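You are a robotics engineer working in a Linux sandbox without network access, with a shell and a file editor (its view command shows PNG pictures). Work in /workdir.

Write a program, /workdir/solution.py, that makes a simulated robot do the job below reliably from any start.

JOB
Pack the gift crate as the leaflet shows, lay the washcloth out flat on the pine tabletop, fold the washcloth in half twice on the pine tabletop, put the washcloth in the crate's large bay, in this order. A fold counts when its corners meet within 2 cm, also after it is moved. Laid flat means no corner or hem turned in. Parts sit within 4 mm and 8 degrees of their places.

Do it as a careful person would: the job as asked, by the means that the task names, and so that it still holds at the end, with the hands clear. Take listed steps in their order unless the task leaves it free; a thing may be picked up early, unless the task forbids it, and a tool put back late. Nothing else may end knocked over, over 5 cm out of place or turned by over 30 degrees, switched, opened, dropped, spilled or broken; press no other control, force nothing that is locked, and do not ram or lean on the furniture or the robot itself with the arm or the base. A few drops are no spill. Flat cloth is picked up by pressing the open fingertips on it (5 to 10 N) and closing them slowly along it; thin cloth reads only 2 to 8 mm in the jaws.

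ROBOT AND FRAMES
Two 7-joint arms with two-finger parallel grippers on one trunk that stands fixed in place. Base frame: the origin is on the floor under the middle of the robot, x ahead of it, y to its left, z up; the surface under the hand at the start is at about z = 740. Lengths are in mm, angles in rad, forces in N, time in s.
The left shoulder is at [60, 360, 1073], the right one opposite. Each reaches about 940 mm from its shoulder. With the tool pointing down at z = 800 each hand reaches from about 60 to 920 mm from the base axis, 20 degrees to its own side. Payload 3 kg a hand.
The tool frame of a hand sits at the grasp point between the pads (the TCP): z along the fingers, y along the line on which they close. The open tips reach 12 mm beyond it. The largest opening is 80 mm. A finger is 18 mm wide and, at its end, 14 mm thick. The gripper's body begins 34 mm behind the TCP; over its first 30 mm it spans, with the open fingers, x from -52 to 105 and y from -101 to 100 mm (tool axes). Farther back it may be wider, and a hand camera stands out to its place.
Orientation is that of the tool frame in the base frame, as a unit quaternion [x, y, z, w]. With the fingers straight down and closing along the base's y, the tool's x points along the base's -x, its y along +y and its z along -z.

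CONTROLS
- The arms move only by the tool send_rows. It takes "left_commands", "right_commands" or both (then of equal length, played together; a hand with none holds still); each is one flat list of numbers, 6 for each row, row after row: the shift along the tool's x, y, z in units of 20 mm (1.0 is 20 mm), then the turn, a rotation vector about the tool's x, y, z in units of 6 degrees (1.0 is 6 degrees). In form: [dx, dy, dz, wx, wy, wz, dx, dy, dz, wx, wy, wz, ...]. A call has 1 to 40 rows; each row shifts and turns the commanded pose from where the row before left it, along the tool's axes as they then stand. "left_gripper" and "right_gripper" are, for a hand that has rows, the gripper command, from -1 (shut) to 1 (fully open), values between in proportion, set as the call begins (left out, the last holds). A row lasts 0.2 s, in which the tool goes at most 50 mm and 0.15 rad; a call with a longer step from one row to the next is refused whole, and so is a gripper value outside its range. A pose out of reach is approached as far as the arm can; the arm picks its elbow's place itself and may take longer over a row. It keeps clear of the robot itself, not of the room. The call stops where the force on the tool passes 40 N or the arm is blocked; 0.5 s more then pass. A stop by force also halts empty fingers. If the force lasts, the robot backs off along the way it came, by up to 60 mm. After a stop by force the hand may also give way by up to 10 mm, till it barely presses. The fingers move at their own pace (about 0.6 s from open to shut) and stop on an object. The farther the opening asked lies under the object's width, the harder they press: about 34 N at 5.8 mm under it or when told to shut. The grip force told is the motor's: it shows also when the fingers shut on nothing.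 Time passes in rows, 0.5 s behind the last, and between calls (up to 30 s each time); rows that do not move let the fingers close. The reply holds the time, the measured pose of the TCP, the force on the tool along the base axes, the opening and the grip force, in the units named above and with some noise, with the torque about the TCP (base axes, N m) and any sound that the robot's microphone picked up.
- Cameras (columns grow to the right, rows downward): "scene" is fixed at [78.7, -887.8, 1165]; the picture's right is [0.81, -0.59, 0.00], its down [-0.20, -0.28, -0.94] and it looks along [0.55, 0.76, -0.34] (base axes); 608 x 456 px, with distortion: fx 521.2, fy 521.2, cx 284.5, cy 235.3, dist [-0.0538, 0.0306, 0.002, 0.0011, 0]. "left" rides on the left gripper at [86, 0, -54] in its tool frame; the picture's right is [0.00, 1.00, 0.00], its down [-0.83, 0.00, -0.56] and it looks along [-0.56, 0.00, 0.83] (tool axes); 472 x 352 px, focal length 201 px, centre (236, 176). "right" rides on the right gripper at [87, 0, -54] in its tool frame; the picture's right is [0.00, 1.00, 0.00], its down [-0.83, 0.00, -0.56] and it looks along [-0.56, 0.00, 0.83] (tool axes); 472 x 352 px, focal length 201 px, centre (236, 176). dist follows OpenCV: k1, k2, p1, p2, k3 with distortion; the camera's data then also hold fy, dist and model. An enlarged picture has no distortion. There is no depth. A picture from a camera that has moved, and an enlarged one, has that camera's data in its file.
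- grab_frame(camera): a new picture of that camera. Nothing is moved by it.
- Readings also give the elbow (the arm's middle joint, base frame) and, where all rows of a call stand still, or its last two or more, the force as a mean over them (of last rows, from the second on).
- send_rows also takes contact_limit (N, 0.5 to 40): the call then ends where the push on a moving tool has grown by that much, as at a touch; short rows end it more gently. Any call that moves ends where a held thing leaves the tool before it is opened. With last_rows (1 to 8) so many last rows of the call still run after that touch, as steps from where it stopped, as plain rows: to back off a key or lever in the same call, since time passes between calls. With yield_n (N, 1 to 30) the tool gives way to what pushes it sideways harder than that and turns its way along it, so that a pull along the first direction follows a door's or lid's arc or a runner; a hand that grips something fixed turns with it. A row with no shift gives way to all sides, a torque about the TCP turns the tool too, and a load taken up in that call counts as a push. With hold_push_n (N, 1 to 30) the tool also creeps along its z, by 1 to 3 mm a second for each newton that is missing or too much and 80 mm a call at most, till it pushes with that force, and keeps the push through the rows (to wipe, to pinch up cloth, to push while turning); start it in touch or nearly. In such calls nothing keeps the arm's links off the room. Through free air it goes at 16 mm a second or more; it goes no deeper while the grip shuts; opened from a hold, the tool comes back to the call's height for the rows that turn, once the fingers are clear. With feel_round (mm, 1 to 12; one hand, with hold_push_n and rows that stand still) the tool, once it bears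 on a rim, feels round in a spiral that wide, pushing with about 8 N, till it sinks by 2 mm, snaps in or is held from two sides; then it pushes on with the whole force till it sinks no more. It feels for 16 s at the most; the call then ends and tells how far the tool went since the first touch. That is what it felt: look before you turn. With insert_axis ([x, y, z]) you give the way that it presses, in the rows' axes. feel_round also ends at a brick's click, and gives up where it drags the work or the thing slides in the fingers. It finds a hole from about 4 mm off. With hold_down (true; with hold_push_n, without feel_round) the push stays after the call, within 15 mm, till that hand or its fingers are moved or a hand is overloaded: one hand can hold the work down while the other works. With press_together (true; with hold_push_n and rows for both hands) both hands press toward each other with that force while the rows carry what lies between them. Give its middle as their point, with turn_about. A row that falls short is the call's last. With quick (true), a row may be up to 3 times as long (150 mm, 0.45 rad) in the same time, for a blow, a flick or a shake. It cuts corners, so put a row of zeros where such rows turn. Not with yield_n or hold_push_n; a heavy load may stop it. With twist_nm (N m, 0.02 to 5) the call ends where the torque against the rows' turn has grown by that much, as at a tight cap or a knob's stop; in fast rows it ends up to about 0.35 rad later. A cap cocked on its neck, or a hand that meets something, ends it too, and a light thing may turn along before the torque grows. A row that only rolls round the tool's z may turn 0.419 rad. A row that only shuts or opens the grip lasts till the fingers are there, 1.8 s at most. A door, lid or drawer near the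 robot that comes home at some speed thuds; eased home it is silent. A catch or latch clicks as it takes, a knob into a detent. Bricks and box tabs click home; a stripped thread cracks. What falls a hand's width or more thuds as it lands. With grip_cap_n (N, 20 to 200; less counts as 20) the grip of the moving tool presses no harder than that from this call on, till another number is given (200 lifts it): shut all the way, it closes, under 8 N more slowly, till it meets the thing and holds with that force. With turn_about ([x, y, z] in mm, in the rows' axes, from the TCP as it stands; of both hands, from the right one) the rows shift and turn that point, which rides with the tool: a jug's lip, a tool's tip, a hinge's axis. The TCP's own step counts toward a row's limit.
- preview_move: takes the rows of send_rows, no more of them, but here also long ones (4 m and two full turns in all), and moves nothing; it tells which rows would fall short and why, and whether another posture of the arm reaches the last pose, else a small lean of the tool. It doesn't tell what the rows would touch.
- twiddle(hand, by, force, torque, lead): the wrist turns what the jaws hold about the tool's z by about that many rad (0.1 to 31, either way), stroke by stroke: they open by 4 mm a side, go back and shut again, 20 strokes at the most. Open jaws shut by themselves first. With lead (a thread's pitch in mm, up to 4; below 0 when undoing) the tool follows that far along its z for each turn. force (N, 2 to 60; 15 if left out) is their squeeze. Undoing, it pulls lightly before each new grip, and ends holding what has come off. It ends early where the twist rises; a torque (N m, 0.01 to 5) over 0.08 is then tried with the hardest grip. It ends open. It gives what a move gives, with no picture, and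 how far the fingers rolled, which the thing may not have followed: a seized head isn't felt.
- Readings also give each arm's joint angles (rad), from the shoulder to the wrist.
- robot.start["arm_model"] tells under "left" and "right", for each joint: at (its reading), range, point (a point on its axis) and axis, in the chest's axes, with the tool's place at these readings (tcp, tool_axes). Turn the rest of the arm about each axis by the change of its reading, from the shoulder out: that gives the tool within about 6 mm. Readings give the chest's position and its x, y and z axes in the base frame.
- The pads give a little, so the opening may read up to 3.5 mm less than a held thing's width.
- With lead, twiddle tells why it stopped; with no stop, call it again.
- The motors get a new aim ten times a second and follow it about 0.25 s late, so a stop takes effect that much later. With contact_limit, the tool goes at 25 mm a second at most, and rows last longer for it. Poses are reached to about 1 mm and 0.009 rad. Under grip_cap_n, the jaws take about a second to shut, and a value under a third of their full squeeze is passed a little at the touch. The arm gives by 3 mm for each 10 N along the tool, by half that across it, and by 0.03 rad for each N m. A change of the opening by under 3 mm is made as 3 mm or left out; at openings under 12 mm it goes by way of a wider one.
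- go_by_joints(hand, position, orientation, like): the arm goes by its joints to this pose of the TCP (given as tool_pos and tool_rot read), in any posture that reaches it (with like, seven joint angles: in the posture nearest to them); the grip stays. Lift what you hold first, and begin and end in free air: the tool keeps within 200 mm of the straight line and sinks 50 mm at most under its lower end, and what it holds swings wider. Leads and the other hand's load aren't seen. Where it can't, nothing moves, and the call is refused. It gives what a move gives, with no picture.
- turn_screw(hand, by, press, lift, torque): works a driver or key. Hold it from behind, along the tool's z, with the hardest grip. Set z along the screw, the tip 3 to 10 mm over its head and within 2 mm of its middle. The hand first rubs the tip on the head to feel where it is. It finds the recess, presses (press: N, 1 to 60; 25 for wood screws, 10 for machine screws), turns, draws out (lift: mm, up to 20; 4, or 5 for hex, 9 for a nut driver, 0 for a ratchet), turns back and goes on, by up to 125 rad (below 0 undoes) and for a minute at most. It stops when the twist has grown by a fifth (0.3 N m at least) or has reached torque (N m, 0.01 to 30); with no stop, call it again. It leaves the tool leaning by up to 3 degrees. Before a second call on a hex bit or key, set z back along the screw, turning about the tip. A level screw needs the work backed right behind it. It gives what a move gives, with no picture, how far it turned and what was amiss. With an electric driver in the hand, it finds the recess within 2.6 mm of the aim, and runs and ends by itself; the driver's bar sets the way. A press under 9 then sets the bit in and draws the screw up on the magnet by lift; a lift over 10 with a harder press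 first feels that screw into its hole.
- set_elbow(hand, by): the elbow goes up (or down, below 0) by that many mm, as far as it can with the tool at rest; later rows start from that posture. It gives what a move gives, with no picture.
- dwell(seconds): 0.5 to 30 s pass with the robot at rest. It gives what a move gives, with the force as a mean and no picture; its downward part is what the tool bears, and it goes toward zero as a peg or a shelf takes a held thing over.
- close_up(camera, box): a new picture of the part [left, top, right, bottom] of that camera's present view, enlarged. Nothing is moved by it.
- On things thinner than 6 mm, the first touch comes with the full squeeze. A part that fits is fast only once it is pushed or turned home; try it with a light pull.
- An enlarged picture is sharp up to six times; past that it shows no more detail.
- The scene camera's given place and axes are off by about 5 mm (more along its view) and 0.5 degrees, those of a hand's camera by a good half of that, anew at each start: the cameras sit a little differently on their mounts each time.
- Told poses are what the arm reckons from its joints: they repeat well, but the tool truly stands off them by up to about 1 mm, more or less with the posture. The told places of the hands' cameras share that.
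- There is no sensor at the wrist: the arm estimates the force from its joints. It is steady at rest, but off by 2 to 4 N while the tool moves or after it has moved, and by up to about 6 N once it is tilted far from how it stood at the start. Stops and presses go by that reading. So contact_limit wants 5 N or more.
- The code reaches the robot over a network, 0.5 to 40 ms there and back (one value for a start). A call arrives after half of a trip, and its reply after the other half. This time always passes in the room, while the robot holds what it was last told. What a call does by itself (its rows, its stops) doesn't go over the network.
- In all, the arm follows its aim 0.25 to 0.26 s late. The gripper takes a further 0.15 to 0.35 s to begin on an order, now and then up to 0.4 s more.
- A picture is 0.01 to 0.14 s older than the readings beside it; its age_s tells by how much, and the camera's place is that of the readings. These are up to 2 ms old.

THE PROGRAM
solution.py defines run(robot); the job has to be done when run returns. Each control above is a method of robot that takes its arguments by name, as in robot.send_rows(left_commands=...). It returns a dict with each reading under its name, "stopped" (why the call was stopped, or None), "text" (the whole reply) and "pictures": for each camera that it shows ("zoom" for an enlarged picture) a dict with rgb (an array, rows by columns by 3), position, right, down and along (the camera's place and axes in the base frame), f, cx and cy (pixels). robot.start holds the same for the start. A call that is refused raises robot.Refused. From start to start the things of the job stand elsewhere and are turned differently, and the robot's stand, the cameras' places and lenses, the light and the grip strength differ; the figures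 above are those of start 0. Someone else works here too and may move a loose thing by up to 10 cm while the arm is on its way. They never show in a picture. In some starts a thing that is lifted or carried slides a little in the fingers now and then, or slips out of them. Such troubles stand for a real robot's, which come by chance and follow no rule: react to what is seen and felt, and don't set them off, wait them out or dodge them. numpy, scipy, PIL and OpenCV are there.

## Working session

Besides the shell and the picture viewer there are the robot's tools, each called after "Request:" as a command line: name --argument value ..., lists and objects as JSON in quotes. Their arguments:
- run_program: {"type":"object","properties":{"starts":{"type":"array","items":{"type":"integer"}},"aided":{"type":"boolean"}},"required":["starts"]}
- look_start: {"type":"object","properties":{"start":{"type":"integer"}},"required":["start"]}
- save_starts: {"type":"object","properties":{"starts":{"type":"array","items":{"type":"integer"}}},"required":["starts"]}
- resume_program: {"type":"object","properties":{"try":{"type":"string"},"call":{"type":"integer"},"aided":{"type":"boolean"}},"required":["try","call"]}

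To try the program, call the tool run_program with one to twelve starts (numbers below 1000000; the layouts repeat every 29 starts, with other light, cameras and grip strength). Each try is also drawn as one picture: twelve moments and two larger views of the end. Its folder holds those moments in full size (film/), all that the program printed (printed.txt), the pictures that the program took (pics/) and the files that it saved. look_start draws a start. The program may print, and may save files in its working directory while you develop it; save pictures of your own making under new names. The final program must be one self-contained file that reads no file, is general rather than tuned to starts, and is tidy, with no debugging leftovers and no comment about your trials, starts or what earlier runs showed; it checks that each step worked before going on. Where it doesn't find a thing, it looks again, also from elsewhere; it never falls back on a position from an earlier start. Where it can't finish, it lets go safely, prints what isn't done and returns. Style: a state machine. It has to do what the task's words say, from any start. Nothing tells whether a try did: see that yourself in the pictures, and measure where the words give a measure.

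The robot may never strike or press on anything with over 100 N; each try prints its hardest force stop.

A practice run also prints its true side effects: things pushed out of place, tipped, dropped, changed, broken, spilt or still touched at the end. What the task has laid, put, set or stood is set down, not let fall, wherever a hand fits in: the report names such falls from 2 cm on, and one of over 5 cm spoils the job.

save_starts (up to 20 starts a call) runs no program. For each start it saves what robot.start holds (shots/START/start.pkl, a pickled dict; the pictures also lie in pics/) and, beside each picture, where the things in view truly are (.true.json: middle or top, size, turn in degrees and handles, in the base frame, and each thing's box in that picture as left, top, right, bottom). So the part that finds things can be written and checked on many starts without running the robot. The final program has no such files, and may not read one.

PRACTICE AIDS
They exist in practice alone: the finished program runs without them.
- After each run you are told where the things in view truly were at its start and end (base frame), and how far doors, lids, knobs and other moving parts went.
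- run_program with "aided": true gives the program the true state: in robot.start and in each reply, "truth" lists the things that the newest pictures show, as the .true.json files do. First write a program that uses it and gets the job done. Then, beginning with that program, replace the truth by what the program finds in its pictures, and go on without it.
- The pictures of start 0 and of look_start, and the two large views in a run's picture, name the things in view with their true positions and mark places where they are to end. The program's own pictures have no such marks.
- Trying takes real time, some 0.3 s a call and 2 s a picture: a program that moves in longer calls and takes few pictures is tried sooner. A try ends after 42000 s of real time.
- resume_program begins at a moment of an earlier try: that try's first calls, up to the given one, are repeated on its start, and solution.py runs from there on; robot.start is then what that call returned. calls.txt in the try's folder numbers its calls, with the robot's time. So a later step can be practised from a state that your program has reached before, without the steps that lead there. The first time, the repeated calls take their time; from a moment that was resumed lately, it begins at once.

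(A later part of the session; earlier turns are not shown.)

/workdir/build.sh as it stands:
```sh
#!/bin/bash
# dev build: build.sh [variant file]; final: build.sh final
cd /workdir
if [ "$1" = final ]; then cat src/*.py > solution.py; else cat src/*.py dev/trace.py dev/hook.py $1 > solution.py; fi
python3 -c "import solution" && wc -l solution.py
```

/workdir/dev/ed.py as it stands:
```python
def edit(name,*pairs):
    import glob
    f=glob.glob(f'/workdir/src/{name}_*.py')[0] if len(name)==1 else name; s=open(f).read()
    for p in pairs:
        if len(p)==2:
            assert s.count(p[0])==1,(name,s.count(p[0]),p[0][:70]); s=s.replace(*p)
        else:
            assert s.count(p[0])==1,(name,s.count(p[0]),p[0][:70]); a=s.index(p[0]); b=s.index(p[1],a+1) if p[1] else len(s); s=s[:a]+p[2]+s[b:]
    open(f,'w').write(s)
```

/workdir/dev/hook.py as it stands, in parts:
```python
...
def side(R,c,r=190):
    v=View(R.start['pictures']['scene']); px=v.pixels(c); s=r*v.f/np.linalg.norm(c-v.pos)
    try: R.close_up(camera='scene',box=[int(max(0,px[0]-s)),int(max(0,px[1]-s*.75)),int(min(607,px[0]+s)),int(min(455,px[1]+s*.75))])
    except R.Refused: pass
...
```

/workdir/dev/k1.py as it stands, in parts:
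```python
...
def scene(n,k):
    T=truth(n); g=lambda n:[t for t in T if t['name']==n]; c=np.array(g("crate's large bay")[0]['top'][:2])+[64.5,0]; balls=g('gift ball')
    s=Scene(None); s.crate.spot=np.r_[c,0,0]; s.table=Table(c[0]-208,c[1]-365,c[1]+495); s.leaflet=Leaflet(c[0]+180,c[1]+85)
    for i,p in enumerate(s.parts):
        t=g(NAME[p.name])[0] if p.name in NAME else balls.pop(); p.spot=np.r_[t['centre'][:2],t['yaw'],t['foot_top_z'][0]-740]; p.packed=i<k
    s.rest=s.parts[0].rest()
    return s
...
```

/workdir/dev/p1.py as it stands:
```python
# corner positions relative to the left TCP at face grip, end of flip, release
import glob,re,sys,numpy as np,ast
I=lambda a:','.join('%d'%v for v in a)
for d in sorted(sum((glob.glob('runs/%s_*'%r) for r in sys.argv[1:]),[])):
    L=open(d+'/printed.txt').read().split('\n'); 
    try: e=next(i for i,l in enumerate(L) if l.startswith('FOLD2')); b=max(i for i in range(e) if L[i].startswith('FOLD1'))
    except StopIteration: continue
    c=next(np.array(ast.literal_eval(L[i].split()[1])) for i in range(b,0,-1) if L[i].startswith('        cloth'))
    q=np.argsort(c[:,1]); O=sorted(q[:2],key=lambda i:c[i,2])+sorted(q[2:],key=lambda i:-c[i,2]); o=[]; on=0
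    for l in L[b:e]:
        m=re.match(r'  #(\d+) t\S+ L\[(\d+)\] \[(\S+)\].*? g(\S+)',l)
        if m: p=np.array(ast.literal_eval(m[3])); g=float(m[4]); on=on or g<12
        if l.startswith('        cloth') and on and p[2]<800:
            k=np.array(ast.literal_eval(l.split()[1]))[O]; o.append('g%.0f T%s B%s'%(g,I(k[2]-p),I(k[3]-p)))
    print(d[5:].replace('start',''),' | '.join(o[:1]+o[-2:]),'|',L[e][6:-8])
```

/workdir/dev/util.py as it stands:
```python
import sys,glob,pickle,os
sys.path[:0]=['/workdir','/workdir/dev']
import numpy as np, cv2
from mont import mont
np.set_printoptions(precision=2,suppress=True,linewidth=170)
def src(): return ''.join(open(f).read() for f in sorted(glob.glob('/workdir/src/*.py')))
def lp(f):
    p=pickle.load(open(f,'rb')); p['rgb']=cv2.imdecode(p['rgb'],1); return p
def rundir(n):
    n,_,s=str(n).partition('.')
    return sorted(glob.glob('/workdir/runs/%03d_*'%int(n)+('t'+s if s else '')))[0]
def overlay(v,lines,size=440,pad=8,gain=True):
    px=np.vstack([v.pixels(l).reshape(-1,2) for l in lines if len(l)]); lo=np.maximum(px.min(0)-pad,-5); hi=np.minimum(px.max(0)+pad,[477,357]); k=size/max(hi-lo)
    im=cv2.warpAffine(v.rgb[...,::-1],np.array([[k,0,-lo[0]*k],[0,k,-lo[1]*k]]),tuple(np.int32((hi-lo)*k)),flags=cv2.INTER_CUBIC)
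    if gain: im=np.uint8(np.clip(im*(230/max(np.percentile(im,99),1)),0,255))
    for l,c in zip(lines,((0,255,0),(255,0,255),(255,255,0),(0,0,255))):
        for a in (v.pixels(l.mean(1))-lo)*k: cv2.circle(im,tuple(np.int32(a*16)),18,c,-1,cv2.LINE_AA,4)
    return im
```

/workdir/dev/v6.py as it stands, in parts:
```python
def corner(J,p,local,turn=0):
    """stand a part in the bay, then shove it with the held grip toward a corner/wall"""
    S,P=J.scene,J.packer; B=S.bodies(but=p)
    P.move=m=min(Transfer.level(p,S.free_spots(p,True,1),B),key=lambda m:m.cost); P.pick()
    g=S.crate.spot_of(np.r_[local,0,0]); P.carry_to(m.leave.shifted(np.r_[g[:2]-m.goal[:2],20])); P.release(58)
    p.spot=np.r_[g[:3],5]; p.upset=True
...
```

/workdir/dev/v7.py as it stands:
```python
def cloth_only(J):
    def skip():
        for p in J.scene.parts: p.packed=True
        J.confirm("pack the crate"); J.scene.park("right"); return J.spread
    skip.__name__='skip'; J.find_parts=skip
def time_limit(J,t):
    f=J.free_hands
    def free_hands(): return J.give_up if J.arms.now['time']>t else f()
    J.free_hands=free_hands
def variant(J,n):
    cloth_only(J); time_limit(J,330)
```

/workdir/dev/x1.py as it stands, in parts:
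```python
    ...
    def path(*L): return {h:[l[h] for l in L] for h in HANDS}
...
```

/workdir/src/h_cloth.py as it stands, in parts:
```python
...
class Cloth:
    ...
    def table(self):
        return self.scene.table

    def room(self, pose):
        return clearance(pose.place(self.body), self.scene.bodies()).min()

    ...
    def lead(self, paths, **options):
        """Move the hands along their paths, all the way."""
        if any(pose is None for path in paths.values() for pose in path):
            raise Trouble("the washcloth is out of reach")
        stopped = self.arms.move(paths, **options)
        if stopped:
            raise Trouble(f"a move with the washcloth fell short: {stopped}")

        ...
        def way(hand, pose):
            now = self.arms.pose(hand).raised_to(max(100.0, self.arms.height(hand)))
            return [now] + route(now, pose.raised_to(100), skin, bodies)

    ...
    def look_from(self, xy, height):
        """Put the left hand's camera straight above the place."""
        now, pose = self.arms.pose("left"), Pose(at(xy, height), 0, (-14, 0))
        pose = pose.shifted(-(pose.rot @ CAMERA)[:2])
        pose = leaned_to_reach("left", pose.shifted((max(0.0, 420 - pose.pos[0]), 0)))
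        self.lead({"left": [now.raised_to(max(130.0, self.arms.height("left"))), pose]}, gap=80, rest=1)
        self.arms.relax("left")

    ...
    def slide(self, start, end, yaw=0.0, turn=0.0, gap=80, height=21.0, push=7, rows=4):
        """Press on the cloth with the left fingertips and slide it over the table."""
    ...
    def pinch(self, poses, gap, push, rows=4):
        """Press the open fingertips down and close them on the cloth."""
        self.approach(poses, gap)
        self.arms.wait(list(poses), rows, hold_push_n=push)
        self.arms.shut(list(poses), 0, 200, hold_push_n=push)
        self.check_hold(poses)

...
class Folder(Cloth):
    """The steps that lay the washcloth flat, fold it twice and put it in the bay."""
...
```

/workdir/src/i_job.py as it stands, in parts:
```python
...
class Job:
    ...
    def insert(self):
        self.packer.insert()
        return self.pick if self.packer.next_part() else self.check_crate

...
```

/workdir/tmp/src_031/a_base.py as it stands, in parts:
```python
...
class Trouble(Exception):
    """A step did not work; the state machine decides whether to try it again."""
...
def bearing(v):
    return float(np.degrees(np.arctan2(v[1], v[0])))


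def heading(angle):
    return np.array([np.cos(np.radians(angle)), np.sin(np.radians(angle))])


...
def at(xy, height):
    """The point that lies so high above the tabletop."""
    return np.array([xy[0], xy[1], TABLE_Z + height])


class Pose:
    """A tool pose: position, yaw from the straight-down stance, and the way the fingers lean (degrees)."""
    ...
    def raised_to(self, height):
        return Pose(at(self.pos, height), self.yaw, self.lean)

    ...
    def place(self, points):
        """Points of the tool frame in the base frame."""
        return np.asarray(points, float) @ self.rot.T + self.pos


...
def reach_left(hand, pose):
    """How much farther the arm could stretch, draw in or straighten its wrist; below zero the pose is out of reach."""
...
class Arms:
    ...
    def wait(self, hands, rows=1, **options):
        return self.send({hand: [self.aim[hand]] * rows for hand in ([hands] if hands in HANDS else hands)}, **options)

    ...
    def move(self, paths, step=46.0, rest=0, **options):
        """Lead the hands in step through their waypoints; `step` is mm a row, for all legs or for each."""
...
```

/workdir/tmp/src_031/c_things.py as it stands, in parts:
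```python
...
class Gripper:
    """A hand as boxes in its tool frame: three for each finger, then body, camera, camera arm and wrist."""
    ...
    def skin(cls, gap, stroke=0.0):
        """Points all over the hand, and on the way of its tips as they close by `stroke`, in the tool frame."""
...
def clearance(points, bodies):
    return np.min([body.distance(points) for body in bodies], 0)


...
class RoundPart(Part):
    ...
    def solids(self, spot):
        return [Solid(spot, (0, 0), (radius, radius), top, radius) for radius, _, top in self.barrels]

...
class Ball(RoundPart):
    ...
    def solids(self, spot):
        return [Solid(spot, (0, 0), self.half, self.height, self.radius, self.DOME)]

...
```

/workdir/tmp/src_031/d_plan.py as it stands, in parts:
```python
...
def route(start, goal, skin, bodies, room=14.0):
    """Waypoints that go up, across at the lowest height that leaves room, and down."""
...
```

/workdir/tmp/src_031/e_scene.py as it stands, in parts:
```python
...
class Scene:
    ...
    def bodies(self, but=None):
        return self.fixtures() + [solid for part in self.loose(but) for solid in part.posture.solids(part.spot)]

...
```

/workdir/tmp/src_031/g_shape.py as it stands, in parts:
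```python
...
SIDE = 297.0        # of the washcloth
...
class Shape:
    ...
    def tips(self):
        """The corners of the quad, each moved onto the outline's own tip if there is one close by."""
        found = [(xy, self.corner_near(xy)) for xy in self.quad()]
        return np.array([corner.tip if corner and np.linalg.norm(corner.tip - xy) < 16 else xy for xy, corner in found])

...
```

```bash
cd /workdir && for f in runs/0{20,21,26,30,32}_*/printed.txt; do awk '/^INBAY/{a=$0} /^BAY/{print $4, a}' $f; done | sort -n | cut -c1-75 | awk '{gsub(/ +/," ")}1' | tail -22; python3 - <<'E'
import sys; sys.path.insert(0,'dev')
from ed import edit
edit('h',
("    OVERHANG = 31.0     # beyond the table's left edge, for a grip on its two faces\n",""),
('''        skin = Gripper.skin(60)
        self.body = skin[skin[:, 2] <= -34]
''','''        skin = Gripper.skin(66)
        self.body, self.fingers = skin[skin[:, 2] <= -34], skin[skin[:, 2] > -34]
'''),
("    def room(self, pose):","    def lead(",
'''    def is_clear(self, pose):
        """Whether the hand's body is clear of everything, and its open fingers of the crate."""
        return (clearance(pose.place(self.body), self.scene.bodies()).min() > 7
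                and clearance(pose.place(self.fingers), self.crate.solids()).min() > 3)

    def stance(self, hand, xy, height, yaw, level=False):
        """The most upright pose in reach that keeps the hand clear, or None; `level` keeps both tips as high."""
        poses = (Pose(at(xy, height), yaw, heading(yaw) * pitch + heading(yaw + 90) * roll)
                 for pitch, roll in self.LEANS if not (level and roll))
        return next((pose for pose in poses if reach_left(hand, pose) >= 0 and self.is_clear(pose)), None)

'''),
("            return [now] + route(now, pose.raised_to(100), skin, bodies)","    def look_from(",
'''            return [now] + route(now, pose.raised_to(100), skin, bodies) + [pose.raised_to(68)]

        self.lead({hand: way(hand, pose) if pose else [None] for hand, pose in poses.items()}, gap=gap)
        self.arms.move(poses, step=20, contact_limit=15)
        if any(self.arms.pose(hand).pos[2] > pose.pos[2] + 18 for hand, pose in poses.items()):
            raise Trouble("a hand did not get down to the washcloth")

'''),
("        self.arms.wait(\"left\", rows, hold_push_n=push)\n","    def pinch(",
'''        self.arms.wait("left", rows, hold_push_n=push)
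        self.drag(end, yaw + turn, push)

    def drag(self, end, yaw, push):
        """Move the left fingertips, which press on the cloth, to this place and yaw."""
        pose = self.arms.pose("left")
        lean = heading(yaw) * (pose.lean @ heading(pose.yaw))
        self.lead({"left": [Pose(np.r_[end, pose.pos[2]], yaw, lean)]}, step=14, hold_push_n=push)

'''),
("    GRIP_FROM_CORNER = 60.0\n",
"    STRIP_GRIP, PACKET_GRIP = 45.0, 60.0            # from the open corner to the grip on the faces\n"
"    STRIP_OVERHANG, PACKET_OVERHANG = 28.0, 31.0    # beyond the table's left edge, for that grip\n"),
("    FLIP_SHIFT = 6.0\n","    FLIP_SHIFT = 1.0\n"),
("    def turn_strip(self, shape):","        for _ in range(3):\n            skew",
'''    def hem_line(self):
        """The x at which the hems are to lie, so that the folded cloth is on the table and well in reach."""
        return max(self.table.near + 160, 545.0)

    def turn_strip(self, shape):
        """Turn the strip end for end, with its hems to the far side."""
        quad, lane = shape.quad(), self.table.left - 160
        turn = 270 - bearing(quad[3] - quad[0])
        self.slide(shape.middle, (self.hem_line() - 20, lane), -170, turn, **self.STRIP_PRESS)
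        self.drag((self.hem_line() - SIDE / 4, lane), turn - 170, self.STRIP_PRESS["push"])

    def fold_twice(self, shape):
        """Take the strip's left end by its faces and turn it over onto the right end."""
        _, right, left, _ = shape.tips()
        x, edge, half = self.hem_line(), self.table.left + self.STRIP_OVERHANG, np.linalg.norm(left - right) / 2
'''),
("        x = left[0] - self.GRIP_FROM_CORNER\n","        x = left[0] - self.STRIP_GRIP\n"),
("shape.quad(), self.table.left + self.OVERHANG","shape.quad(), self.table.left + self.PACKET_OVERHANG"),
("x, half = max(self.table.near + 165, 545), SIDE / 4","x, half = self.hem_line() + 5, SIDE / 4"),
("        x = corner[0] - self.GRIP_FROM_CORNER\n","        x = corner[0] - self.PACKET_GRIP\n"),
("half - self.GRIP_FROM_CORNER","half - self.PACKET_GRIP"))
edit('g',("17 + play, 15 + play)","17 + play, 19)"))
E
grep -n "room(\|OVERHANG\|GRIP_FROM" src/*.py | grep -v "^src/[d-f]"; python3 dev/dry.py 0 15 7 17 18 19 2>&1 | cut -c1-300
```

```text
15 INBAY 0.25 [143. 146. 152. 149.] [2. 5. 4. 4.] True
15 INBAY 0.25 [144. 147. 151. 149.] [1. 6. 4. 4.] True
15 INBAY 0.25 [145. 149. 148. 149.] [2. 6. 7. 2.] True
15 INBAY 0.25 [149. 150. 153. 146.] [5. 3. 9. 5.] True
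15 INBAY 0.25 [149. 152. 141. 150.] [2. 9. 9. 1.] True
15 INBAY 0.25 [158. 150. 135. 153.] [9. 5. 7. 0.] True
16 INBAY 0.25 [143. 146. 150. 149.] [4. 5. 3. 4.] True
16 INBAY 0.25 [144. 146. 151. 149.] [6. 5. 3. 3.] True
16 INBAY 0.25 [144. 146. 154. 158.] [ 6. 6. 3. 12.] True
17 
17 
18 
18 INBAY 0.25 [144. 145. 152. 151.] [7. 5. 3. 5.] True
19 
19 INBAY 0.25 [143. 146. 153. 151.] [7. 5. 4. 6.] True
19 INBAY 0.25 [156. 150. 138. 157.] [16. 5. 8. 2.] True
19 INBAY 0.26 [146. 150. 147. 159.] [7. 7. 7. 6.] True
20 INBAY 0.26 [144. 150. 150. 161.] [10. 6. 8. 7.] True
21 INBAY 0.24 [162. 153. 125. 149.] [8. 9. 7. 1.] True
21 INBAY 0.26 [143. 145. 158. 159.] [ 3. 6. 2. 16.] True
24 INBAY 0.25 [148. 146. 147. 157.] [11. 6. 5. 7.] True
29 INBAY 0.25 [152. 154. 151. 147.] [ 2. 21. 13. 3.] True
src/h_cloth.py:155:    STRIP_OVERHANG, PACKET_OVERHANG = 28.0, 31.0    # beyond the table's left edge, for that grip
src/h_cloth.py:353:        x, edge, half = self.hem_line(), self.table.left + self.STRIP_OVERHANG, np.linalg.norm(left - right) / 2
src/h_cloth.py:382:        quad, edge = shape.quad(), self.table.left + self.PACKET_OVERHANG
0 [648.5 -10. ] The job is done.
   t374 cpu14 l[480 367 766] l[0 0] -8 | l[400 105 760] l[0 0] -9 | l[506 -32 796] l[  0 -44] -12
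15 [797.5 140. ] The job is done.
   t456 cpu21 
7 [698.5  90. ] The job is done.
   t375 cpu16 l[448 205 761] l[0 0] -11
17 [748.5  90. ] The job is done.
   t370 cpu14 
18 [648.5 -10. ] The job is done.
   t376 cpu14 l[399 104 760] l[0 0] -9 | l[480 367 765] l[0 0] -8 | l[506 -32 796] l[  0 -44] -12
19 [648.5 -60. ] The job is done.
   t356 cpu13 l[506 -82 796] l[  0 -44] -16
```

```bash
cd /workdir && sed -i 's/max(self.table.near + 160, 545.0)/max(self.table.near + 160, 565.0)/' src/h_cloth.py && python3 dev/dry.py 0 19 | cut -c1-200; cat >> dev/v7.py <<'E'
    Folder.STRIP_GRIP=(45.0,35.0)[n%2]
E
./build.sh dev/v7.py
```

```text
0 [648.5 -10. ] The job is done.
   t374 cpu13 l[506 -32 796] l[  0 -44] -12 | l[400 105 760] l[0 0] -9
19 [648.5 -60. ] The job is done.
   t356 cpu12 l[506 -82 796] l[  0 -44] -16
2407 solution.py
```

Request:
run_program --starts '[286,287,288,289,290,291,292,293,304,305,308,309]' --aided true

```text
start 286: the program ran to its end; ended at 265 s after 135 calls; force stops 0; side effects: none; picture: runs/033_start286/film.png
truly, at the start (base frame, mm): crate divider middle [707.0, -84.0, 771.0], turned 7.0 degrees; bubble bath bottle middle [780.0, -170.0, 782.0], turned 39.0 degrees; lip balm middle [724.0, -251.0, 769.0], turned -149.0 degrees; guest soap middle [528.0, -245.0, 760.0], turned -17.0 degrees; gift ball middle [632.0, -190.0, 765.0], turned 36.0 degrees; gift ball middle [714.0, -165.0, 765.0], turned -172.0 degrees; gift ball middle [522.0, -101.0, 765.0], turned 149.0 degrees; washcloth middle [696.0, 398.0, 757.0], its own corners [[725.0, 491.0, 743.0], [634.0, 425.0, 743.0], [693.0, 221.0, 743.0], [820.0, 410.0, 743.0]], 41% lying open; pine tabletop top [798.0, 140.0, 740.0], turned -90.0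 degrees; crate's large bay top [642.0, 75.0, 745.0], turned -90.0 degrees; divider rest middle [707.0, -84.0, 749.0], turned -83.0 degrees; pine gift crate middle [706.0, 75.0, 760.0], turned -90.0 degrees
truly, at the end (base frame, mm): crate divider middle [707.0, -84.0, 771.0], turned 7.0 degrees; bubble bath bottle middle [780.0, -170.0, 782.0], turned 39.0 degrees; lip balm middle [724.0, -251.0, 769.0], turned -149.0 degrees; guest soap middle [528.0, -245.0, 760.0], turned -17.0 degrees; gift ball middle [632.0, -190.0, 765.0], turned 36.0 degrees; gift ball middle [714.0, -165.0, 765.0], turned -172.0 degrees; gift ball middle [522.0, -101.0, 765.0], turned 149.0 degrees; washcloth middle [641.0, 74.0, 758.0], its own corners [[708.0, 147.0, 755.0], [719.0, 136.0, 759.0], [705.0, 140.0, 766.0], [707.0, 145.0, 749.0]], 28% lying open; pine tabletop top [798.0, 140.0, 740.0], turned -90.0 degrees; crate's large bay top [642.0, 75.0, 745.0], turned -90.0 degrees
158, 151, 313, 246]}
  crate [704.6  74.7   0.1   0. ] 0.33
  #133 close_up {'camera': 'left', 'box': [81, 0, 389, 210]}
INBAY 0.26 [147. 157. 158. 148.] [ 4.  3. 13.  6.] True
  #134 close_up {'camera': 'scene', 'box': [192, 161, 357, 285]}
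BAY [[1,2,6],[12,-9,10],[-2,-5,17]] max 16 top 38.0
  #135 t264.8 L[9] [451.9,380.0,1059.3] y0.1 l[-13.9,0.1] F[0.9,0.3,-1.4] g80.0 
The job is done.
CPU 10

start 287: the program ran to its end; ended at 264 s after 129 calls; force stops 0; side effects: none; picture: runs/033_start287/film.png
truly, at the start (base frame, mm): crate divider middle [693.0, -230.0, 771.0], turned -13.0 degrees; bubble bath bottle middle [626.0, -370.0, 782.0], turned -130.0 degrees; lip balm middle [653.0, -311.0, 769.0], turned -19.0 degrees; guest soap middle [742.0, -395.0, 760.0], turned -30.0 degrees; gift ball middle [536.0, -235.0, 765.0], turned 140.0 degrees; gift ball middle [832.0, -374.0, 765.0], turned -114.0 degrees; gift ball middle [730.0, -314.0, 765.0], turned 15.0 degrees; washcloth middle [724.0, 243.0, 759.0], its own corners [[770.0, 329.0, 743.0], [668.0, 266.0, 743.0], [742.0, 73.0, 743.0], [835.0, 242.0, 743.0]], 35% lying open; pine tabletop top [798.0, -10.0, 740.0], turned -90.0 degrees; crate's large bay top [642.0, -75.0, 745.0], turned -90.0 degrees; divider rest middle [693.0, -230.0, 749.0], turned -103.0 degrees; pine gift crate middle [706.0, -75.0, 760.0], turned -90.0 degrees
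truly, at the end (base frame, mm): crate divider middle [693.0, -230.0, 771.0], turned -13.0 degrees; bubble bath bottle middle [626.0, -370.0, 782.0], turned -130.0 degrees; lip balm middle [653.0, -311.0, 769.0], turned -19.0 degrees; guest soap middle [742.0, -395.0, 760.0], turned -30.0 degrees; gift ball middle [536.0, -235.0, 765.0], turned 140.0 degrees; gift ball middle [832.0, -374.0, 765.0], turned -114.0 degrees; gift ball middle [730.0, -314.0, 765.0], turned 15.0 degrees; washcloth middle [643.0, -79.0, 758.0], its own corners [[715.0, -11.0, 755.0], [720.0, -16.0, 759.0], [709.0, -15.0, 766.0], [711.0, -11.0, 749.0]], 28% lying open; pine tabletop top [798.0, -10.0, 740.0], turned -90.0 degrees; crate's large bay top [642.0, -75.0, 745.0], turned -90.0 degrees
: [175, 119, 343, 222]}
  crate [705.  -75.9   0.1   0. ] 0.33
  #127 close_up {'camera': 'left', 'box': [77, 0, 472, 189]}
INBAY 0.23 [131. 153. 139. 149.] [1. 3. 7. 4.] True
  #128 close_up {'camera': 'scene', 'box': [205, 158, 374, 285]}
BAY [[4,0,6],[9,-5,10],[-2,-4,17]] max 11 top 38.0
  #129 t264.2 L[12] [451.3,379.3,1060.9] y0.2 l[-14.1,-0.0] F[-1.6,-0.2,0.9] g79.9 
The job is done.
CPU 9

start 288: the program ran to its end; ended at 364 s after 172 calls; force stops 0; side effects: none; picture: runs/033_start288/film.png
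truly, at the start (base frame, mm): crate divider middle [502.0, -273.0, 771.0], turned 4.0 degrees; bubble bath bottle middle [611.0, -360.0, 782.0], turned 179.0 degrees; lip balm middle [704.0, -447.0, 769.0], turned -43.0 degrees; guest soap middle [661.0, -307.0, 760.0], turned 17.0 degrees; gift ball middle [462.0, -361.0, 765.0], turned -88.0 degrees; gift ball middle [394.0, -448.0, 765.0], turned -77.0 degrees; gift ball middle [496.0, -441.0, 765.0], turned -67.0 degrees; washcloth middle [566.0, 202.0, 758.0], its own corners [[545.0, 289.0, 743.0], [504.0, 195.0, 743.0], [666.0, 57.0, 743.0], [658.0, 274.0, 744.0]], 36% lying open; pine tabletop top [648.0, -60.0, 740.0], turned -90.0 degrees; crate's large bay top [492.0, -125.0, 745.0], turned -90.0 degrees; divider rest middle [502.0, -273.0, 749.0], turned -86.0 degrees; pine gift crate middle [556.0, -125.0, 760.0], turned -90.0 degrees; leaflet middle [832.0, -250.0, 873.0], turned -90.0 degrees
truly, at the end (base frame, mm): crate divider middle [502.0, -273.0, 771.0], turned 4.0 degrees; bubble bath bottle middle [611.0, -360.0, 782.0], turned 179.0 degrees; lip balm middle [704.0, -447.0, 769.0], turned -43.0 degrees; guest soap middle [661.0, -307.0, 760.0], turned 17.0 degrees; gift ball middle [462.0, -361.0, 765.0], turned -88.0 degrees; gift ball middle [394.0, -448.0, 765.0], turned -77.0 degrees; gift ball middle [496.0, -441.0, 765.0], turned -67.0 degrees; washcloth middle [694.0, 210.0, 746.0], its own corners [[682.0, 282.0, 746.0], [695.0, 285.0, 742.0], [512.0, 158.0, 743.0], [777.0, 23.0, 743.0]], 73% lying open; pine tabletop top [648.0, -60.0, 740.0], turned -90.0 degrees; crate's large bay top [492.0, -125.0, 745.0], turned -90.0 degrees; divider rest middle [502.0, -273.0, 749.0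], turned -86.0 degrees
 #170 t361.2 L[2] [560.7,172.4,1084.8] y0.0 l[-14.0,-0.2] F[1.1,1.0,-1.0] g59.7 R[2] [418.4,-559.5,1069.6] y19.9 l[0.1,0.4] F[1.3,-1.7,-0.5] g60.0 
  #171 t362.0 R[1] [420.7,-560.1,1040.1] y19.9 l[0.2,0.0] F[2.2,0.5,0.9] g60.0 
  #172 t363.8 L[6] [450.7,380.1,1060.7] y0.0 l[-13.9,-0.3] F[1.7,-1.5,-0.5] g59.7 
Not done: lay the washcloth flat, fold it once, fold it twice, put it in the bay
CPU 10

start 289: the program ran to its end; ended at 417 s after 203 calls; force stops 0; side effects: none; picture: runs/033_start289/film.png
truly, at the start (base frame, mm): crate divider middle [661.0, -220.0, 771.0], turned -5.0 degrees; bubble bath bottle middle [666.0, -289.0, 782.0], turned -84.0 degrees; lip balm middle [579.0, -289.0, 769.0], turned -45.0 degrees; guest soap middle [732.0, -376.0, 760.0], turned -146.0 degrees; gift ball middle [508.0, -377.0, 765.0], turned 32.0 degrees; gift ball middle [822.0, -290.0, 765.0], turned 49.0 degrees; gift ball middle [629.0, -348.0, 765.0], turned 176.0 degrees; washcloth middle [720.0, 276.0, 760.0], its own corners [[768.0, 373.0, 743.0], [675.0, 308.0, 744.0], [679.0, 112.0, 743.0], [832.0, 260.0, 743.0]], 35% lying open; pine tabletop top [798.0, -10.0, 740.0], turned -90.0 degrees; crate's large bay top [642.0, -75.0, 745.0], turned -90.0 degrees; pine gift crate middle [706.0, -75.0, 760.0], turned -90.0 degrees
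truly, at the end (base frame, mm): crate divider middle [661.0, -220.0, 771.0], turned -5.0 degrees; bubble bath bottle middle [666.0, -289.0, 782.0], turned -84.0 degrees; lip balm middle [579.0, -289.0, 769.0], turned -45.0 degrees; guest soap middle [732.0, -376.0, 760.0], turned -146.0 degrees; gift ball middle [508.0, -377.0, 765.0], turned 32.0 degrees; gift ball middle [822.0, -290.0, 765.0], turned 49.0 degrees; gift ball middle [629.0, -348.0, 765.0], turned 176.0 degrees; washcloth middle [759.0, 236.0, 745.0], its own corners [[591.0, 132.0, 743.0], [679.0, 413.0, 743.0], [773.0, 340.0, 743.0], [827.0, 63.0, 743.0]], 79% lying open; pine tabletop top [798.0, -10.0, 740.0], turned -90.0 degrees; crate's large bay top [642.0, -75.0, 745.0], turned -90.0 degrees
truly, parts that move: light switch rocker turns from -7 (shut) to 7 (open) degrees: 7 at the start, 7 to 7 on the way, 7 at the end
 #201 t414.6 L[2] [711.0,220.9,1085.1] y0.1 l[-14.1,0.3] F[-0.8,0.0,0.3] g60.0 R[2] [420.0,-560.4,1069.0] y20.1 l[0.2,-0.2] F[0.4,0.1,-0.9] g59.8 
  #202 t415.3 R[1] [420.4,-559.7,1039.5] y20.1 l[0.0,-0.1] F[0.4,1.7,1.1] g59.8 
  #203 t417.4 L[7] [450.5,379.8,1060.2] y0.1 l[-13.9,0.1] F[-1.7,-0.8,-0.8] g60.0 
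Not done: lay the washcloth flat, fold it once, fold it twice, put it in the bay
CPU 13

start 290: the program ran to its end; ended at 383 s after 188 calls; force stops 0; side effects: none; picture: runs/033_start290/film.png
truly, at the start (base frame, mm): crate divider middle [552.0, -239.0, 771.0], turned -4.0 degrees; bubble bath bottle middle [559.0, -401.0, 782.0], turned -49.0 degrees; lip balm middle [371.0, -346.0, 769.0], turned 141.0 degrees; guest soap middle [638.0, -342.0, 760.0], turned -145.0 degrees; gift ball middle [451.0, -399.0, 765.0], turned 143.0 degrees; gift ball middle [539.0, -325.0, 765.0], turned 0.0 degrees; gift ball middle [400.0, -240.0, 765.0], turned -77.0 degrees; washcloth middle [616.0, 260.0, 759.0], its own corners [[591.0, 371.0, 743.0], [556.0, 265.0, 743.0], [688.0, 100.0, 743.0], [717.0, 312.0, 744.0]], 35% lying open; pine tabletop top [648.0, -10.0, 740.0], turned -90.0 degrees; crate's large bay top [492.0, -75.0, 745.0], turned -90.0 degrees; divider rest middle [552.0, -239.0, 749.0], turned -94.0 degrees; pine gift crate middle [556.0, -75.0, 760.0], turned -90.0 degrees; leaflet middle [832.0, -200.0, 873.0], turned -90.0 degrees; light switch rocker middle [934.0, -380.0, 1193.0], turned to 7.0 degrees (shut -7.0, open 7.0)
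truly, at the end (base frame, mm): crate divider middle [552.0, -239.0, 771.0], turned -4.0 degrees; bubble bath bottle middle [559.0, -401.0, 782.0], turned -49.0 degrees; lip balm middle [371.0, -346.0, 769.0], turned 141.0 degrees; guest soap middle [638.0, -342.0, 760.0], turned -145.0 degrees; gift ball middle [451.0, -399.0, 765.0], turned 143.0 degrees; gift ball middle [539.0, -325.0, 765.0], turned 0.0 degrees; gift ball middle [400.0, -240.0, 765.0], turned -77.0 degrees; washcloth middle [490.0, -78.0, 758.0], its own corners [[558.0, -6.0, 755.0], [565.0, -11.0, 760.0], [553.0, -11.0, 766.0], [559.0, -9.0, 749.0]], 27% lying open; pine tabletop top [648.0, -10.0, 740.0], turned -90.0 degrees; crate's large bay top [491.0, -76.0, 745.0], turned -90.0 degrees
truly, parts that move: light switch rocker turns from -7 (shut) to 7 (open) degrees: 7 at the start, 7 to 7 on the way, 7 at the end
box': [114, 222, 296, 358]}
BAY [[-1,3,6],[6,-2,11],[-6,-2,17]] max 12 top 39.0
  #187 t381.5 L[11] [449.4,380.8,1059.7] y-0.2 l[-13.8,-0.2] F[0.9,-1.0,-0.4] g80.0 
  #188 t383.0 L[0] [449.6,380.7,1059.6] y-0.2 l[-13.6,-0.3] F[-1.0,-1.1,0.8] g80.0 hand=left position=[449.4,380.8,1059.7] like=[-0.495,-0.321,0.45,2.405,0.0,1.299,-0.03] orientation=[0.002,0.993,-0.002,-0.12]
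The job is done.
CPU 11

start 291: the program ran to its end; ended at 273 s after 132 calls; force stops 0; side effects: none; picture: runs/033_start291/film.png
truly, at the start (base frame, mm): crate divider middle [414.0, -280.0, 771.0], turned -5.0 degrees; bubble bath bottle middle [516.0, -386.0, 782.0], turned 3.0 degrees; lip balm middle [576.0, -344.0, 769.0], turned 27.0 degrees; guest soap middle [610.0, -295.0, 760.0], turned -12.0 degrees; gift ball middle [362.0, -450.0, 765.0], turned -147.0 degrees; gift ball middle [578.0, -425.0, 765.0], turned -75.0 degrees; gift ball middle [360.0, -369.0, 765.0], turned -42.0 degrees; washcloth middle [561.0, 172.0, 758.0], its own corners [[558.0, 283.0, 743.0], [501.0, 186.0, 743.0], [591.0, 1.0, 743.0], [675.0, 207.0, 744.0]], 37% lying open; pine tabletop top [598.0, -60.0, 740.0], turned -90.0 degrees; crate's large bay top [442.0, -125.0, 745.0], turned -90.0 degrees; pine gift crate middle [506.0, -125.0, 760.0], turned -90.0 degrees; divider rest middle [414.0, -280.0, 749.0], turned -95.0 degrees; leaflet middle [782.0, -250.0, 873.0], turned -90.0 degrees; light switch rocker middle [884.0, -430.0, 1193.0], turned to 7.0 degrees (shut -7.0, open 7.0)
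truly, at the end (base frame, mm): crate divider middle [414.0, -280.0, 771.0], turned -5.0 degrees; bubble bath bottle middle [516.0, -386.0, 782.0], turned 3.0 degrees; lip balm middle [576.0, -344.0, 769.0], turned 27.0 degrees; guest soap middle [610.0, -295.0, 760.0], turned -12.0 degrees; gift ball middle [362.0, -450.0, 765.0], turned -147.0 degrees; gift ball middle [578.0, -425.0, 765.0], turned -75.0 degrees; gift ball middle [360.0, -369.0, 765.0], turned -42.0 degrees; washcloth middle [444.0, -130.0, 758.0], its own corners [[511.0, -54.0, 754.0], [518.0, -60.0, 759.0], [508.0, -69.0, 766.0], [508.0, -56.0, 749.0]], 29% lying open; pine tabletop top [598.0, -60.0, 740.0], turned -90.0 degrees; crate's large bay top [442.0, -125.0, 745.0], turned -90.0 degrees; divider rest middle [414.0, -280.0, 749.0], turned -95.0 degrees
truly, parts that move: light switch rocker turns from -7 (shut) to 7 (open) degrees: 7 at the start, 7 to 7 on the way, 7 at the end
'box': [146, 217, 308, 339]}
BAY [[3,2,5],[10,-4,10],[0,-13,17]] max 15 top 38.0
  #131 t270.8 L[12] [451.2,378.4,1059.3] y-0.2 l[-13.9,-0.1] F[1.0,-0.1,-0.9] g80.0 
  #132 t273.0 L[0] [451.5,378.7,1059.5] y-0.2 l[-13.9,-0.1] F[0.6,-0.2,-0.5] g80.0 hand=left position=[451.2,378.4,1059.3] like=[-0.486,-0.314,0.45,2.4,0.0,1.299,-0.021] orientation=[0.002,0.993,-0.001,-0.121]
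The job is done.
CPU 9

start 292: the program ran to its end; ended at 279 s after 139 calls; force stops 0; side effects: none; picture: runs/033_start292/film.png
truly, at the start (base frame, mm): crate divider middle [647.0, -170.0, 771.0], turned 1.0 degrees; bubble bath bottle middle [792.0, -260.0, 782.0], turned 146.0 degrees; lip balm middle [718.0, -333.0, 769.0], turned 89.0 degrees; guest soap middle [709.0, -268.0, 760.0], turned 25.0 degrees; gift ball middle [494.0, -235.0, 765.0], turned -117.0 degrees; gift ball middle [583.0, -364.0, 765.0], turned -78.0 degrees; gift ball middle [509.0, -315.0, 765.0], turned 4.0 degrees; washcloth middle [645.0, 304.0, 759.0], its own corners [[634.0, 399.0, 743.0], [580.0, 305.0, 743.0], [721.0, 145.0, 743.0], [745.0, 359.0, 746.0]], 37% lying open; pine tabletop top [748.0, 40.0, 740.0], turned -90.0 degrees; crate's large bay top [592.0, -25.0, 745.0], turned -90.0 degrees; divider rest middle [647.0, -170.0, 749.0], turned -89.0 degrees; pine gift crate middle [656.0, -25.0, 760.0], turned -90.0 degrees
truly, at the end (base frame, mm): crate divider middle [647.0, -170.0, 771.0], turned 1.0 degrees; bubble bath bottle middle [792.0, -260.0, 782.0], turned 146.0 degrees; lip balm middle [718.0, -333.0, 769.0], turned 89.0 degrees; guest soap middle [709.0, -268.0, 760.0], turned 25.0 degrees; gift ball middle [494.0, -235.0, 765.0], turned -117.0 degrees; gift ball middle [583.0, -364.0, 765.0], turned -78.0 degrees; gift ball middle [509.0, -315.0, 765.0], turned 4.0 degrees; washcloth middle [595.0, -27.0, 758.0], its own corners [[666.0, 44.0, 754.0], [671.0, 36.0, 759.0], [662.0, 39.0, 765.0], [663.0, 42.0, 749.0]], 28% lying open; pine tabletop top [748.0, 40.0, 740.0], turned -90.0 degrees; crate's large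 bay top [592.0, -25.0, 745.0], turned -90.0 degrees
8, 153, 312, 248]}
  crate [653.1 -24.2   0.    0. ] 0.28
  #137 close_up {'camera': 'left', 'box': [84, 0, 384, 212]}
INBAY 0.26 [147. 156. 155. 149.] [ 5.  2. 10.  6.] True
  #138 close_up {'camera': 'scene', 'box': [201, 173, 385, 311]}
BAY [[3,2,5],[8,-6,10],[-1,-3,16]] max 10 top 38.0
  #139 t278.7 L[11] [451.2,378.9,1059.4] y-0.1 l[-14.2,0.1] F[-0.7,0.3,-0.9] g80.0 
The job is done.
CPU 10

start 293: the program ran to its end; ended at 270 s after 133 calls; force stops 0; side effects: none; picture: runs/033_start293/film.png
truly, at the start (base frame, mm): crate divider middle [529.0, -230.0, 771.0], turned -7.0 degrees; bubble bath bottle middle [530.0, -342.0, 782.0], turned -22.0 degrees; lip balm middle [393.0, -315.0, 769.0], turned -159.0 degrees; guest soap middle [633.0, -303.0, 760.0], turned -127.0 degrees; gift ball middle [382.0, -388.0, 765.0], turned -43.0 degrees; gift ball middle [607.0, -390.0, 765.0], turned 98.0 degrees; gift ball middle [460.0, -297.0, 765.0], turned -177.0 degrees; washcloth middle [538.0, 279.0, 758.0], its own corners [[522.0, 374.0, 743.0], [474.0, 275.0, 743.0], [621.0, 120.0, 743.0], [629.0, 342.0, 744.0]], 37% lying open; pine tabletop top [648.0, -10.0, 740.0], turned -90.0 degrees; crate's large bay top [492.0, -75.0, 745.0], turned -90.0 degrees; divider rest middle [529.0, -230.0, 749.0], turned -97.0 degrees; pine gift crate middle [556.0, -75.0, 760.0], turned -90.0 degrees
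truly, at the end (base frame, mm): crate divider middle [529.0, -228.0, 771.0], turned -7.0 degrees; bubble bath bottle middle [530.0, -342.0, 782.0], turned -22.0 degrees; lip balm middle [393.0, -315.0, 769.0], turned -159.0 degrees; guest soap middle [633.0, -303.0, 760.0], turned -127.0 degrees; gift ball middle [382.0, -388.0, 765.0], turned -43.0 degrees; gift ball middle [607.0, -390.0, 765.0], turned 98.0 degrees; gift ball middle [460.0, -297.0, 765.0], turned -177.0 degrees; washcloth middle [494.0, -75.0, 758.0], its own corners [[562.0, 0.0, 754.0], [569.0, -10.0, 759.0], [557.0, -9.0, 766.0], [561.0, -4.0, 749.0]], 27% lying open; pine tabletop top [648.0, -10.0, 740.0], turned -90.0 degrees; crate's large bay top [491.0, -75.0, 745.0], turned -90.0 degrees
truly, parts that move: light switch rocker turns from -7 (shut) to 7 (open) degrees: 7 at the start, 7 to 7 on the way, 7 at the end
', 'box': [195, 179, 376, 314]}
BAY [[1,4,5],[8,-6,10],[-4,-5,17]] max 12 top 37.0
  #132 t268.1 L[11] [450.7,379.3,1058.4] y0.0 l[-14.2,-0.3] F[-0.6,0.1,-0.7] g79.9 
  #133 t270.4 L[0] [451.1,379.6,1058.2] y-0.0 l[-14.2,-0.3] F[-0.6,0.4,-0.1] g79.9 hand=left position=[450.7,379.3,1058.4] like=[-0.49,-0.311,0.45,2.398,0.0,1.302,-0.023] orientation=[0.0,0.992,-0.003,-0.124]
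The job is done.
CPU 8

start 304: the program ran to its end; ended at 270 s after 136 calls; force stops 0; side effects: none; picture: runs/033_start304/film.png
truly, at the start (base frame, mm): crate divider middle [693.0, -186.0, 771.0], turned 0.0 degrees; bubble bath bottle middle [716.0, -275.0, 782.0], turned 66.0 degrees; lip balm middle [571.0, -158.0, 769.0], turned 84.0 degrees; guest soap middle [849.0, -340.0, 760.0], turned 101.0 degrees; gift ball middle [638.0, -289.0, 765.0], turned -86.0 degrees; gift ball middle [827.0, -249.0, 765.0], turned 129.0 degrees; gift ball middle [559.0, -255.0, 765.0], turned -77.0 degrees; washcloth middle [726.0, 301.0, 759.0], its own corners [[738.0, 395.0, 743.0], [663.0, 314.0, 743.0], [757.0, 129.0, 743.0], [835.0, 338.0, 744.0]], 38% lying open; pine tabletop top [798.0, 40.0, 740.0], turned -90.0 degrees; crate's large bay top [642.0, -25.0, 745.0], turned -90.0 degrees; divider rest middle [693.0, -186.0, 749.0], turned -90.0 degrees; pine gift crate middle [706.0, -25.0, 760.0], turned -90.0 degrees
truly, at the end (base frame, mm): crate divider middle [693.0, -186.0, 771.0], turned 0.0 degrees; bubble bath bottle middle [716.0, -275.0, 782.0], turned 66.0 degrees; lip balm middle [530.0, -193.0, 750.0], turned -100.0 degrees; guest soap middle [849.0, -340.0, 760.0], turned 101.0 degrees; gift ball middle [638.0, -289.0, 765.0], turned -86.0 degrees; gift ball middle [827.0, -249.0, 765.0], turned 129.0 degrees; gift ball middle [559.0, -255.0, 765.0], turned -77.0 degrees; washcloth middle [641.0, -26.0, 758.0], its own corners [[711.0, 43.0, 754.0], [717.0, 40.0, 759.0], [707.0, 41.0, 766.0], [708.0, 41.0, 749.0]], 28% lying open; pine tabletop top [798.0, 40.0, 740.0], turned -90.0 degrees; crate's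 large bay top [642.0, -25.0, 745.0], turned -90.0 degrees
truly, parts that move: light switch rocker turns from -7 (shut) to 7 (open) degrees: 7 at the start, 7 to 7 on the way, 7 at the end
x': [165, 140, 325, 238]}
  crate [704.6 -24.8   0.4   0. ] 0.31
  #134 close_up {'camera': 'left', 'box': [83, 0, 430, 203]}
INBAY 0.26 [148. 150. 155. 148.] [4. 3. 6. 5.] True
  #135 close_up {'camera': 'scene', 'box': [122, 230, 289, 355]}
BAY [[3,2,5],[9,-1,10],[-1,0,17]] max 10 top 39.0
  #136 t270.5 L[11] [448.8,380.1,1060.3] y0.2 l[-13.9,-0.4] F[0.6,2.8,0.2] g80.0 
The job is done.
CPU 10

start 305: the program ran to its end; ended at 268 s after 135 calls; force stops 0; side effects: none; picture: runs/033_start305/film.png
truly, at the start (base frame, mm): crate divider middle [701.0, -72.0, 771.0], turned -6.0 degrees; bubble bath bottle middle [739.0, -204.0, 782.0], turned 50.0 degrees; lip balm middle [652.0, -136.0, 769.0], turned -178.0 degrees; guest soap middle [831.0, -220.0, 760.0], turned 45.0 degrees; gift ball middle [540.0, -236.0, 765.0], turned -83.0 degrees; gift ball middle [660.0, -220.0, 765.0], turned -6.0 degrees; gift ball middle [823.0, -139.0, 765.0], turned -85.0 degrees; washcloth middle [686.0, 403.0, 759.0], its own corners [[700.0, 491.0, 743.0], [626.0, 417.0, 743.0], [715.0, 228.0, 743.0], [791.0, 433.0, 744.0]], 37% lying open; pine tabletop top [798.0, 140.0, 740.0], turned -90.0 degrees; crate's large bay top [641.0, 75.0, 745.0], turned -90.0 degrees; divider rest middle [701.0, -72.0, 749.0], turned -96.0 degrees; pine gift crate middle [706.0, 75.0, 760.0], turned -90.0 degrees
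truly, at the end (base frame, mm): crate divider middle [701.0, -72.0, 771.0], turned -6.0 degrees; bubble bath bottle middle [739.0, -204.0, 782.0], turned 50.0 degrees; lip balm middle [652.0, -136.0, 769.0], turned -178.0 degrees; guest soap middle [831.0, -220.0, 760.0], turned 45.0 degrees; gift ball middle [540.0, -236.0, 765.0], turned -83.0 degrees; gift ball middle [660.0, -220.0, 765.0], turned -6.0 degrees; gift ball middle [823.0, -139.0, 765.0], turned -85.0 degrees; washcloth middle [648.0, 73.0, 758.0], its own corners [[715.0, 147.0, 755.0], [720.0, 140.0, 759.0], [711.0, 141.0, 766.0], [713.0, 145.0, 749.0]], 27% lying open; pine tabletop top [798.0, 140.0, 740.0], turned -90.0 degrees; crate's large bay top [641.0, 75.0, 745.0], turned -90.0 degrees
truly, parts that move: light switch rocker turns from -7 (shut) to 7 (open) degrees: 7 at the start, 7 to 7 on the way, 7 at the end
ox': [159, 151, 313, 247]}
  crate [704.7  74.1   0.4   0. ] 0.32
  #133 close_up {'camera': 'left', 'box': [88, 0, 387, 211]}
INBAY 0.26 [146. 154. 153. 149.] [5. 2. 8. 6.] True
  #134 close_up {'camera': 'scene', 'box': [169, 161, 340, 289]}
BAY [[2,2,6],[7,-5,10],[-2,-4,17]] max 9 top 37.0
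  #135 t268.1 L[9] [451.8,379.5,1058.5] y-0.0 l[-13.9,0.3] F[0.5,0.4,1.3] g79.9 
The job is done.
CPU 10

start 308: the program ran to its end; ended at 270 s after 131 calls; force stops 0; side effects: none; picture: runs/033_start308/film.png
truly, at the start (base frame, mm): crate divider middle [550.0, -232.0, 771.0], turned 3.0 degrees; bubble bath bottle middle [542.0, -388.0, 782.0], turned -124.0 degrees; lip balm middle [548.0, -289.0, 769.0], turned 47.0 degrees; guest soap middle [627.0, -349.0, 760.0], turned -175.0 degrees; gift ball middle [405.0, -381.0, 765.0], turned 165.0 degrees; gift ball middle [648.0, -421.0, 765.0], turned 108.0 degrees; gift ball middle [402.0, -274.0, 765.0], turned -46.0 degrees; washcloth middle [590.0, 251.0, 759.0], its own corners [[563.0, 346.0, 743.0], [525.0, 239.0, 743.0], [695.0, 108.0, 743.0], [679.0, 326.0, 744.0]], 39% lying open; pine tabletop top [648.0, -10.0, 740.0], turned -90.0 degrees; crate's large bay top [492.0, -75.0, 745.0], turned -90.0 degrees; divider rest middle [550.0, -232.0, 749.0], turned -87.0 degrees; pine gift crate middle [556.0, -75.0, 760.0], turned -90.0 degrees; leaflet middle [832.0, -200.0, 873.0], turned -90.0 degrees; light switch rocker middle [934.0, -380.0, 1193.0], turned to 7.0 degrees (shut -7.0, open 7.0)
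truly, at the end (base frame, mm): crate divider middle [550.0, -232.0, 771.0], turned 3.0 degrees; bubble bath bottle middle [542.0, -388.0, 782.0], turned -124.0 degrees; lip balm middle [548.0, -289.0, 769.0], turned 47.0 degrees; guest soap middle [627.0, -349.0, 760.0], turned -175.0 degrees; gift ball middle [405.0, -381.0, 765.0], turned 165.0 degrees; gift ball middle [648.0, -421.0, 765.0], turned 108.0 degrees; gift ball middle [402.0, -274.0, 765.0], turned -46.0 degrees; washcloth middle [492.0, -83.0, 759.0], its own corners [[556.0, -9.0, 754.0], [565.0, -13.0, 759.0], [553.0, -14.0, 766.0], [556.0, -12.0, 749.0]], 26% lying open; pine tabletop top [648.0, -10.0, 740.0], turned -90.0 degrees; crate's large bay top [492.0, -76.0, 745.0], turned -90.0 degrees
truly, parts that move: light switch rocker turns from -7 (shut) to 7 (open) degrees: 7 at the start, 7 to 7 on the way, 7 at the end
 [154, 150, 313, 250]}
  crate [556.  -75.2   0.2   0. ] 0.32
  #129 close_up {'camera': 'left', 'box': [72, 0, 388, 213]}
INBAY 0.26 [147. 150. 153. 148.] [4. 1. 5. 7.] True
  #130 close_up {'camera': 'scene', 'box': [141, 229, 293, 342]}
BAY [[0,3,5],[9,-1,10],[-3,-2,17]] max 12 top 42.0
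  #131 t269.6 L[11] [449.2,379.6,1060.2] y-0.3 l[-14.0,0.2] F[-0.3,-2.7,-2.3] g79.9 
The job is done.
CPU 9

start 309: the program ran to its end; ended at 454 s after 210 calls; force stops 0; side effects: none; picture: runs/033_start309/film.png
truly, at the start (base frame, mm): crate divider middle [555.0, -279.0, 771.0], turned 2.0 degrees; bubble bath bottle middle [670.0, -378.0, 782.0], turned -34.0 degrees; lip balm middle [590.0, -462.0, 769.0], turned -118.0 degrees; guest soap middle [591.0, -394.0, 760.0], turned -118.0 degrees; gift ball middle [406.0, -326.0, 765.0], turned -111.0 degrees; gift ball middle [513.0, -360.0, 765.0], turned -90.0 degrees; gift ball middle [427.0, -423.0, 765.0], turned 38.0 degrees; washcloth middle [569.0, 198.0, 759.0], its own corners [[593.0, 291.0, 743.0], [508.0, 222.0, 743.0], [576.0, 22.0, 743.0], [677.0, 213.0, 743.0]], 37% lying open; pine tabletop top [648.0, -60.0, 740.0], turned -90.0 degrees; crate's large bay top [492.0, -125.0, 745.0], turned -90.0 degrees; pine gift crate middle [556.0, -125.0, 760.0], turned -90.0 degrees
truly, at the end (base frame, mm): crate divider middle [555.0, -279.0, 771.0], turned 2.0 degrees; bubble bath bottle middle [670.0, -378.0, 782.0], turned -34.0 degrees; lip balm middle [590.0, -462.0, 769.0], turned -118.0 degrees; guest soap middle [591.0, -394.0, 760.0], turned -118.0 degrees; gift ball middle [406.0, -326.0, 765.0], turned -111.0 degrees; gift ball middle [513.0, -360.0, 765.0], turned -90.0 degrees; gift ball middle [427.0, -423.0, 765.0], turned 38.0 degrees; washcloth middle [717.0, 202.0, 747.0], its own corners [[676.0, 312.0, 759.0], [750.0, 30.0, 746.0], [580.0, 90.0, 747.0], [650.0, 296.0, 743.0]], 63% lying open; pine tabletop top [648.0, -60.0, 740.0],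 turned -90.0 degrees; crate's large bay top [492.0, -125.0, 745.0], turned -90.0 degrees; divider rest middle [555.0, -279.0, 749.0], turned -88.0 degrees
8 t450.7 L[2] [559.3,169.5,1085.9] y0.2 l[-13.7,0.2] F[-1.4,-0.4,0.0] g60.0 R[2] [421.4,-560.3,1069.6] y20.2 l[0.3,0.5] F[-1.3,-1.0,-0.7] g59.8 
  #209 t451.4 R[1] [419.5,-560.3,1040.4] y20.1 l[0.1,-0.3] F[-0.6,-0.5,0.7] g59.8 
  #210 t453.9 L[6] [450.5,379.4,1060.0] y0.2 l[-14.4,-0.0] F[-0.9,-1.2,1.2] g60.0 
Not done: lay the washcloth flat, fold it once, fold it twice, put it in the bay
CPU 11
```

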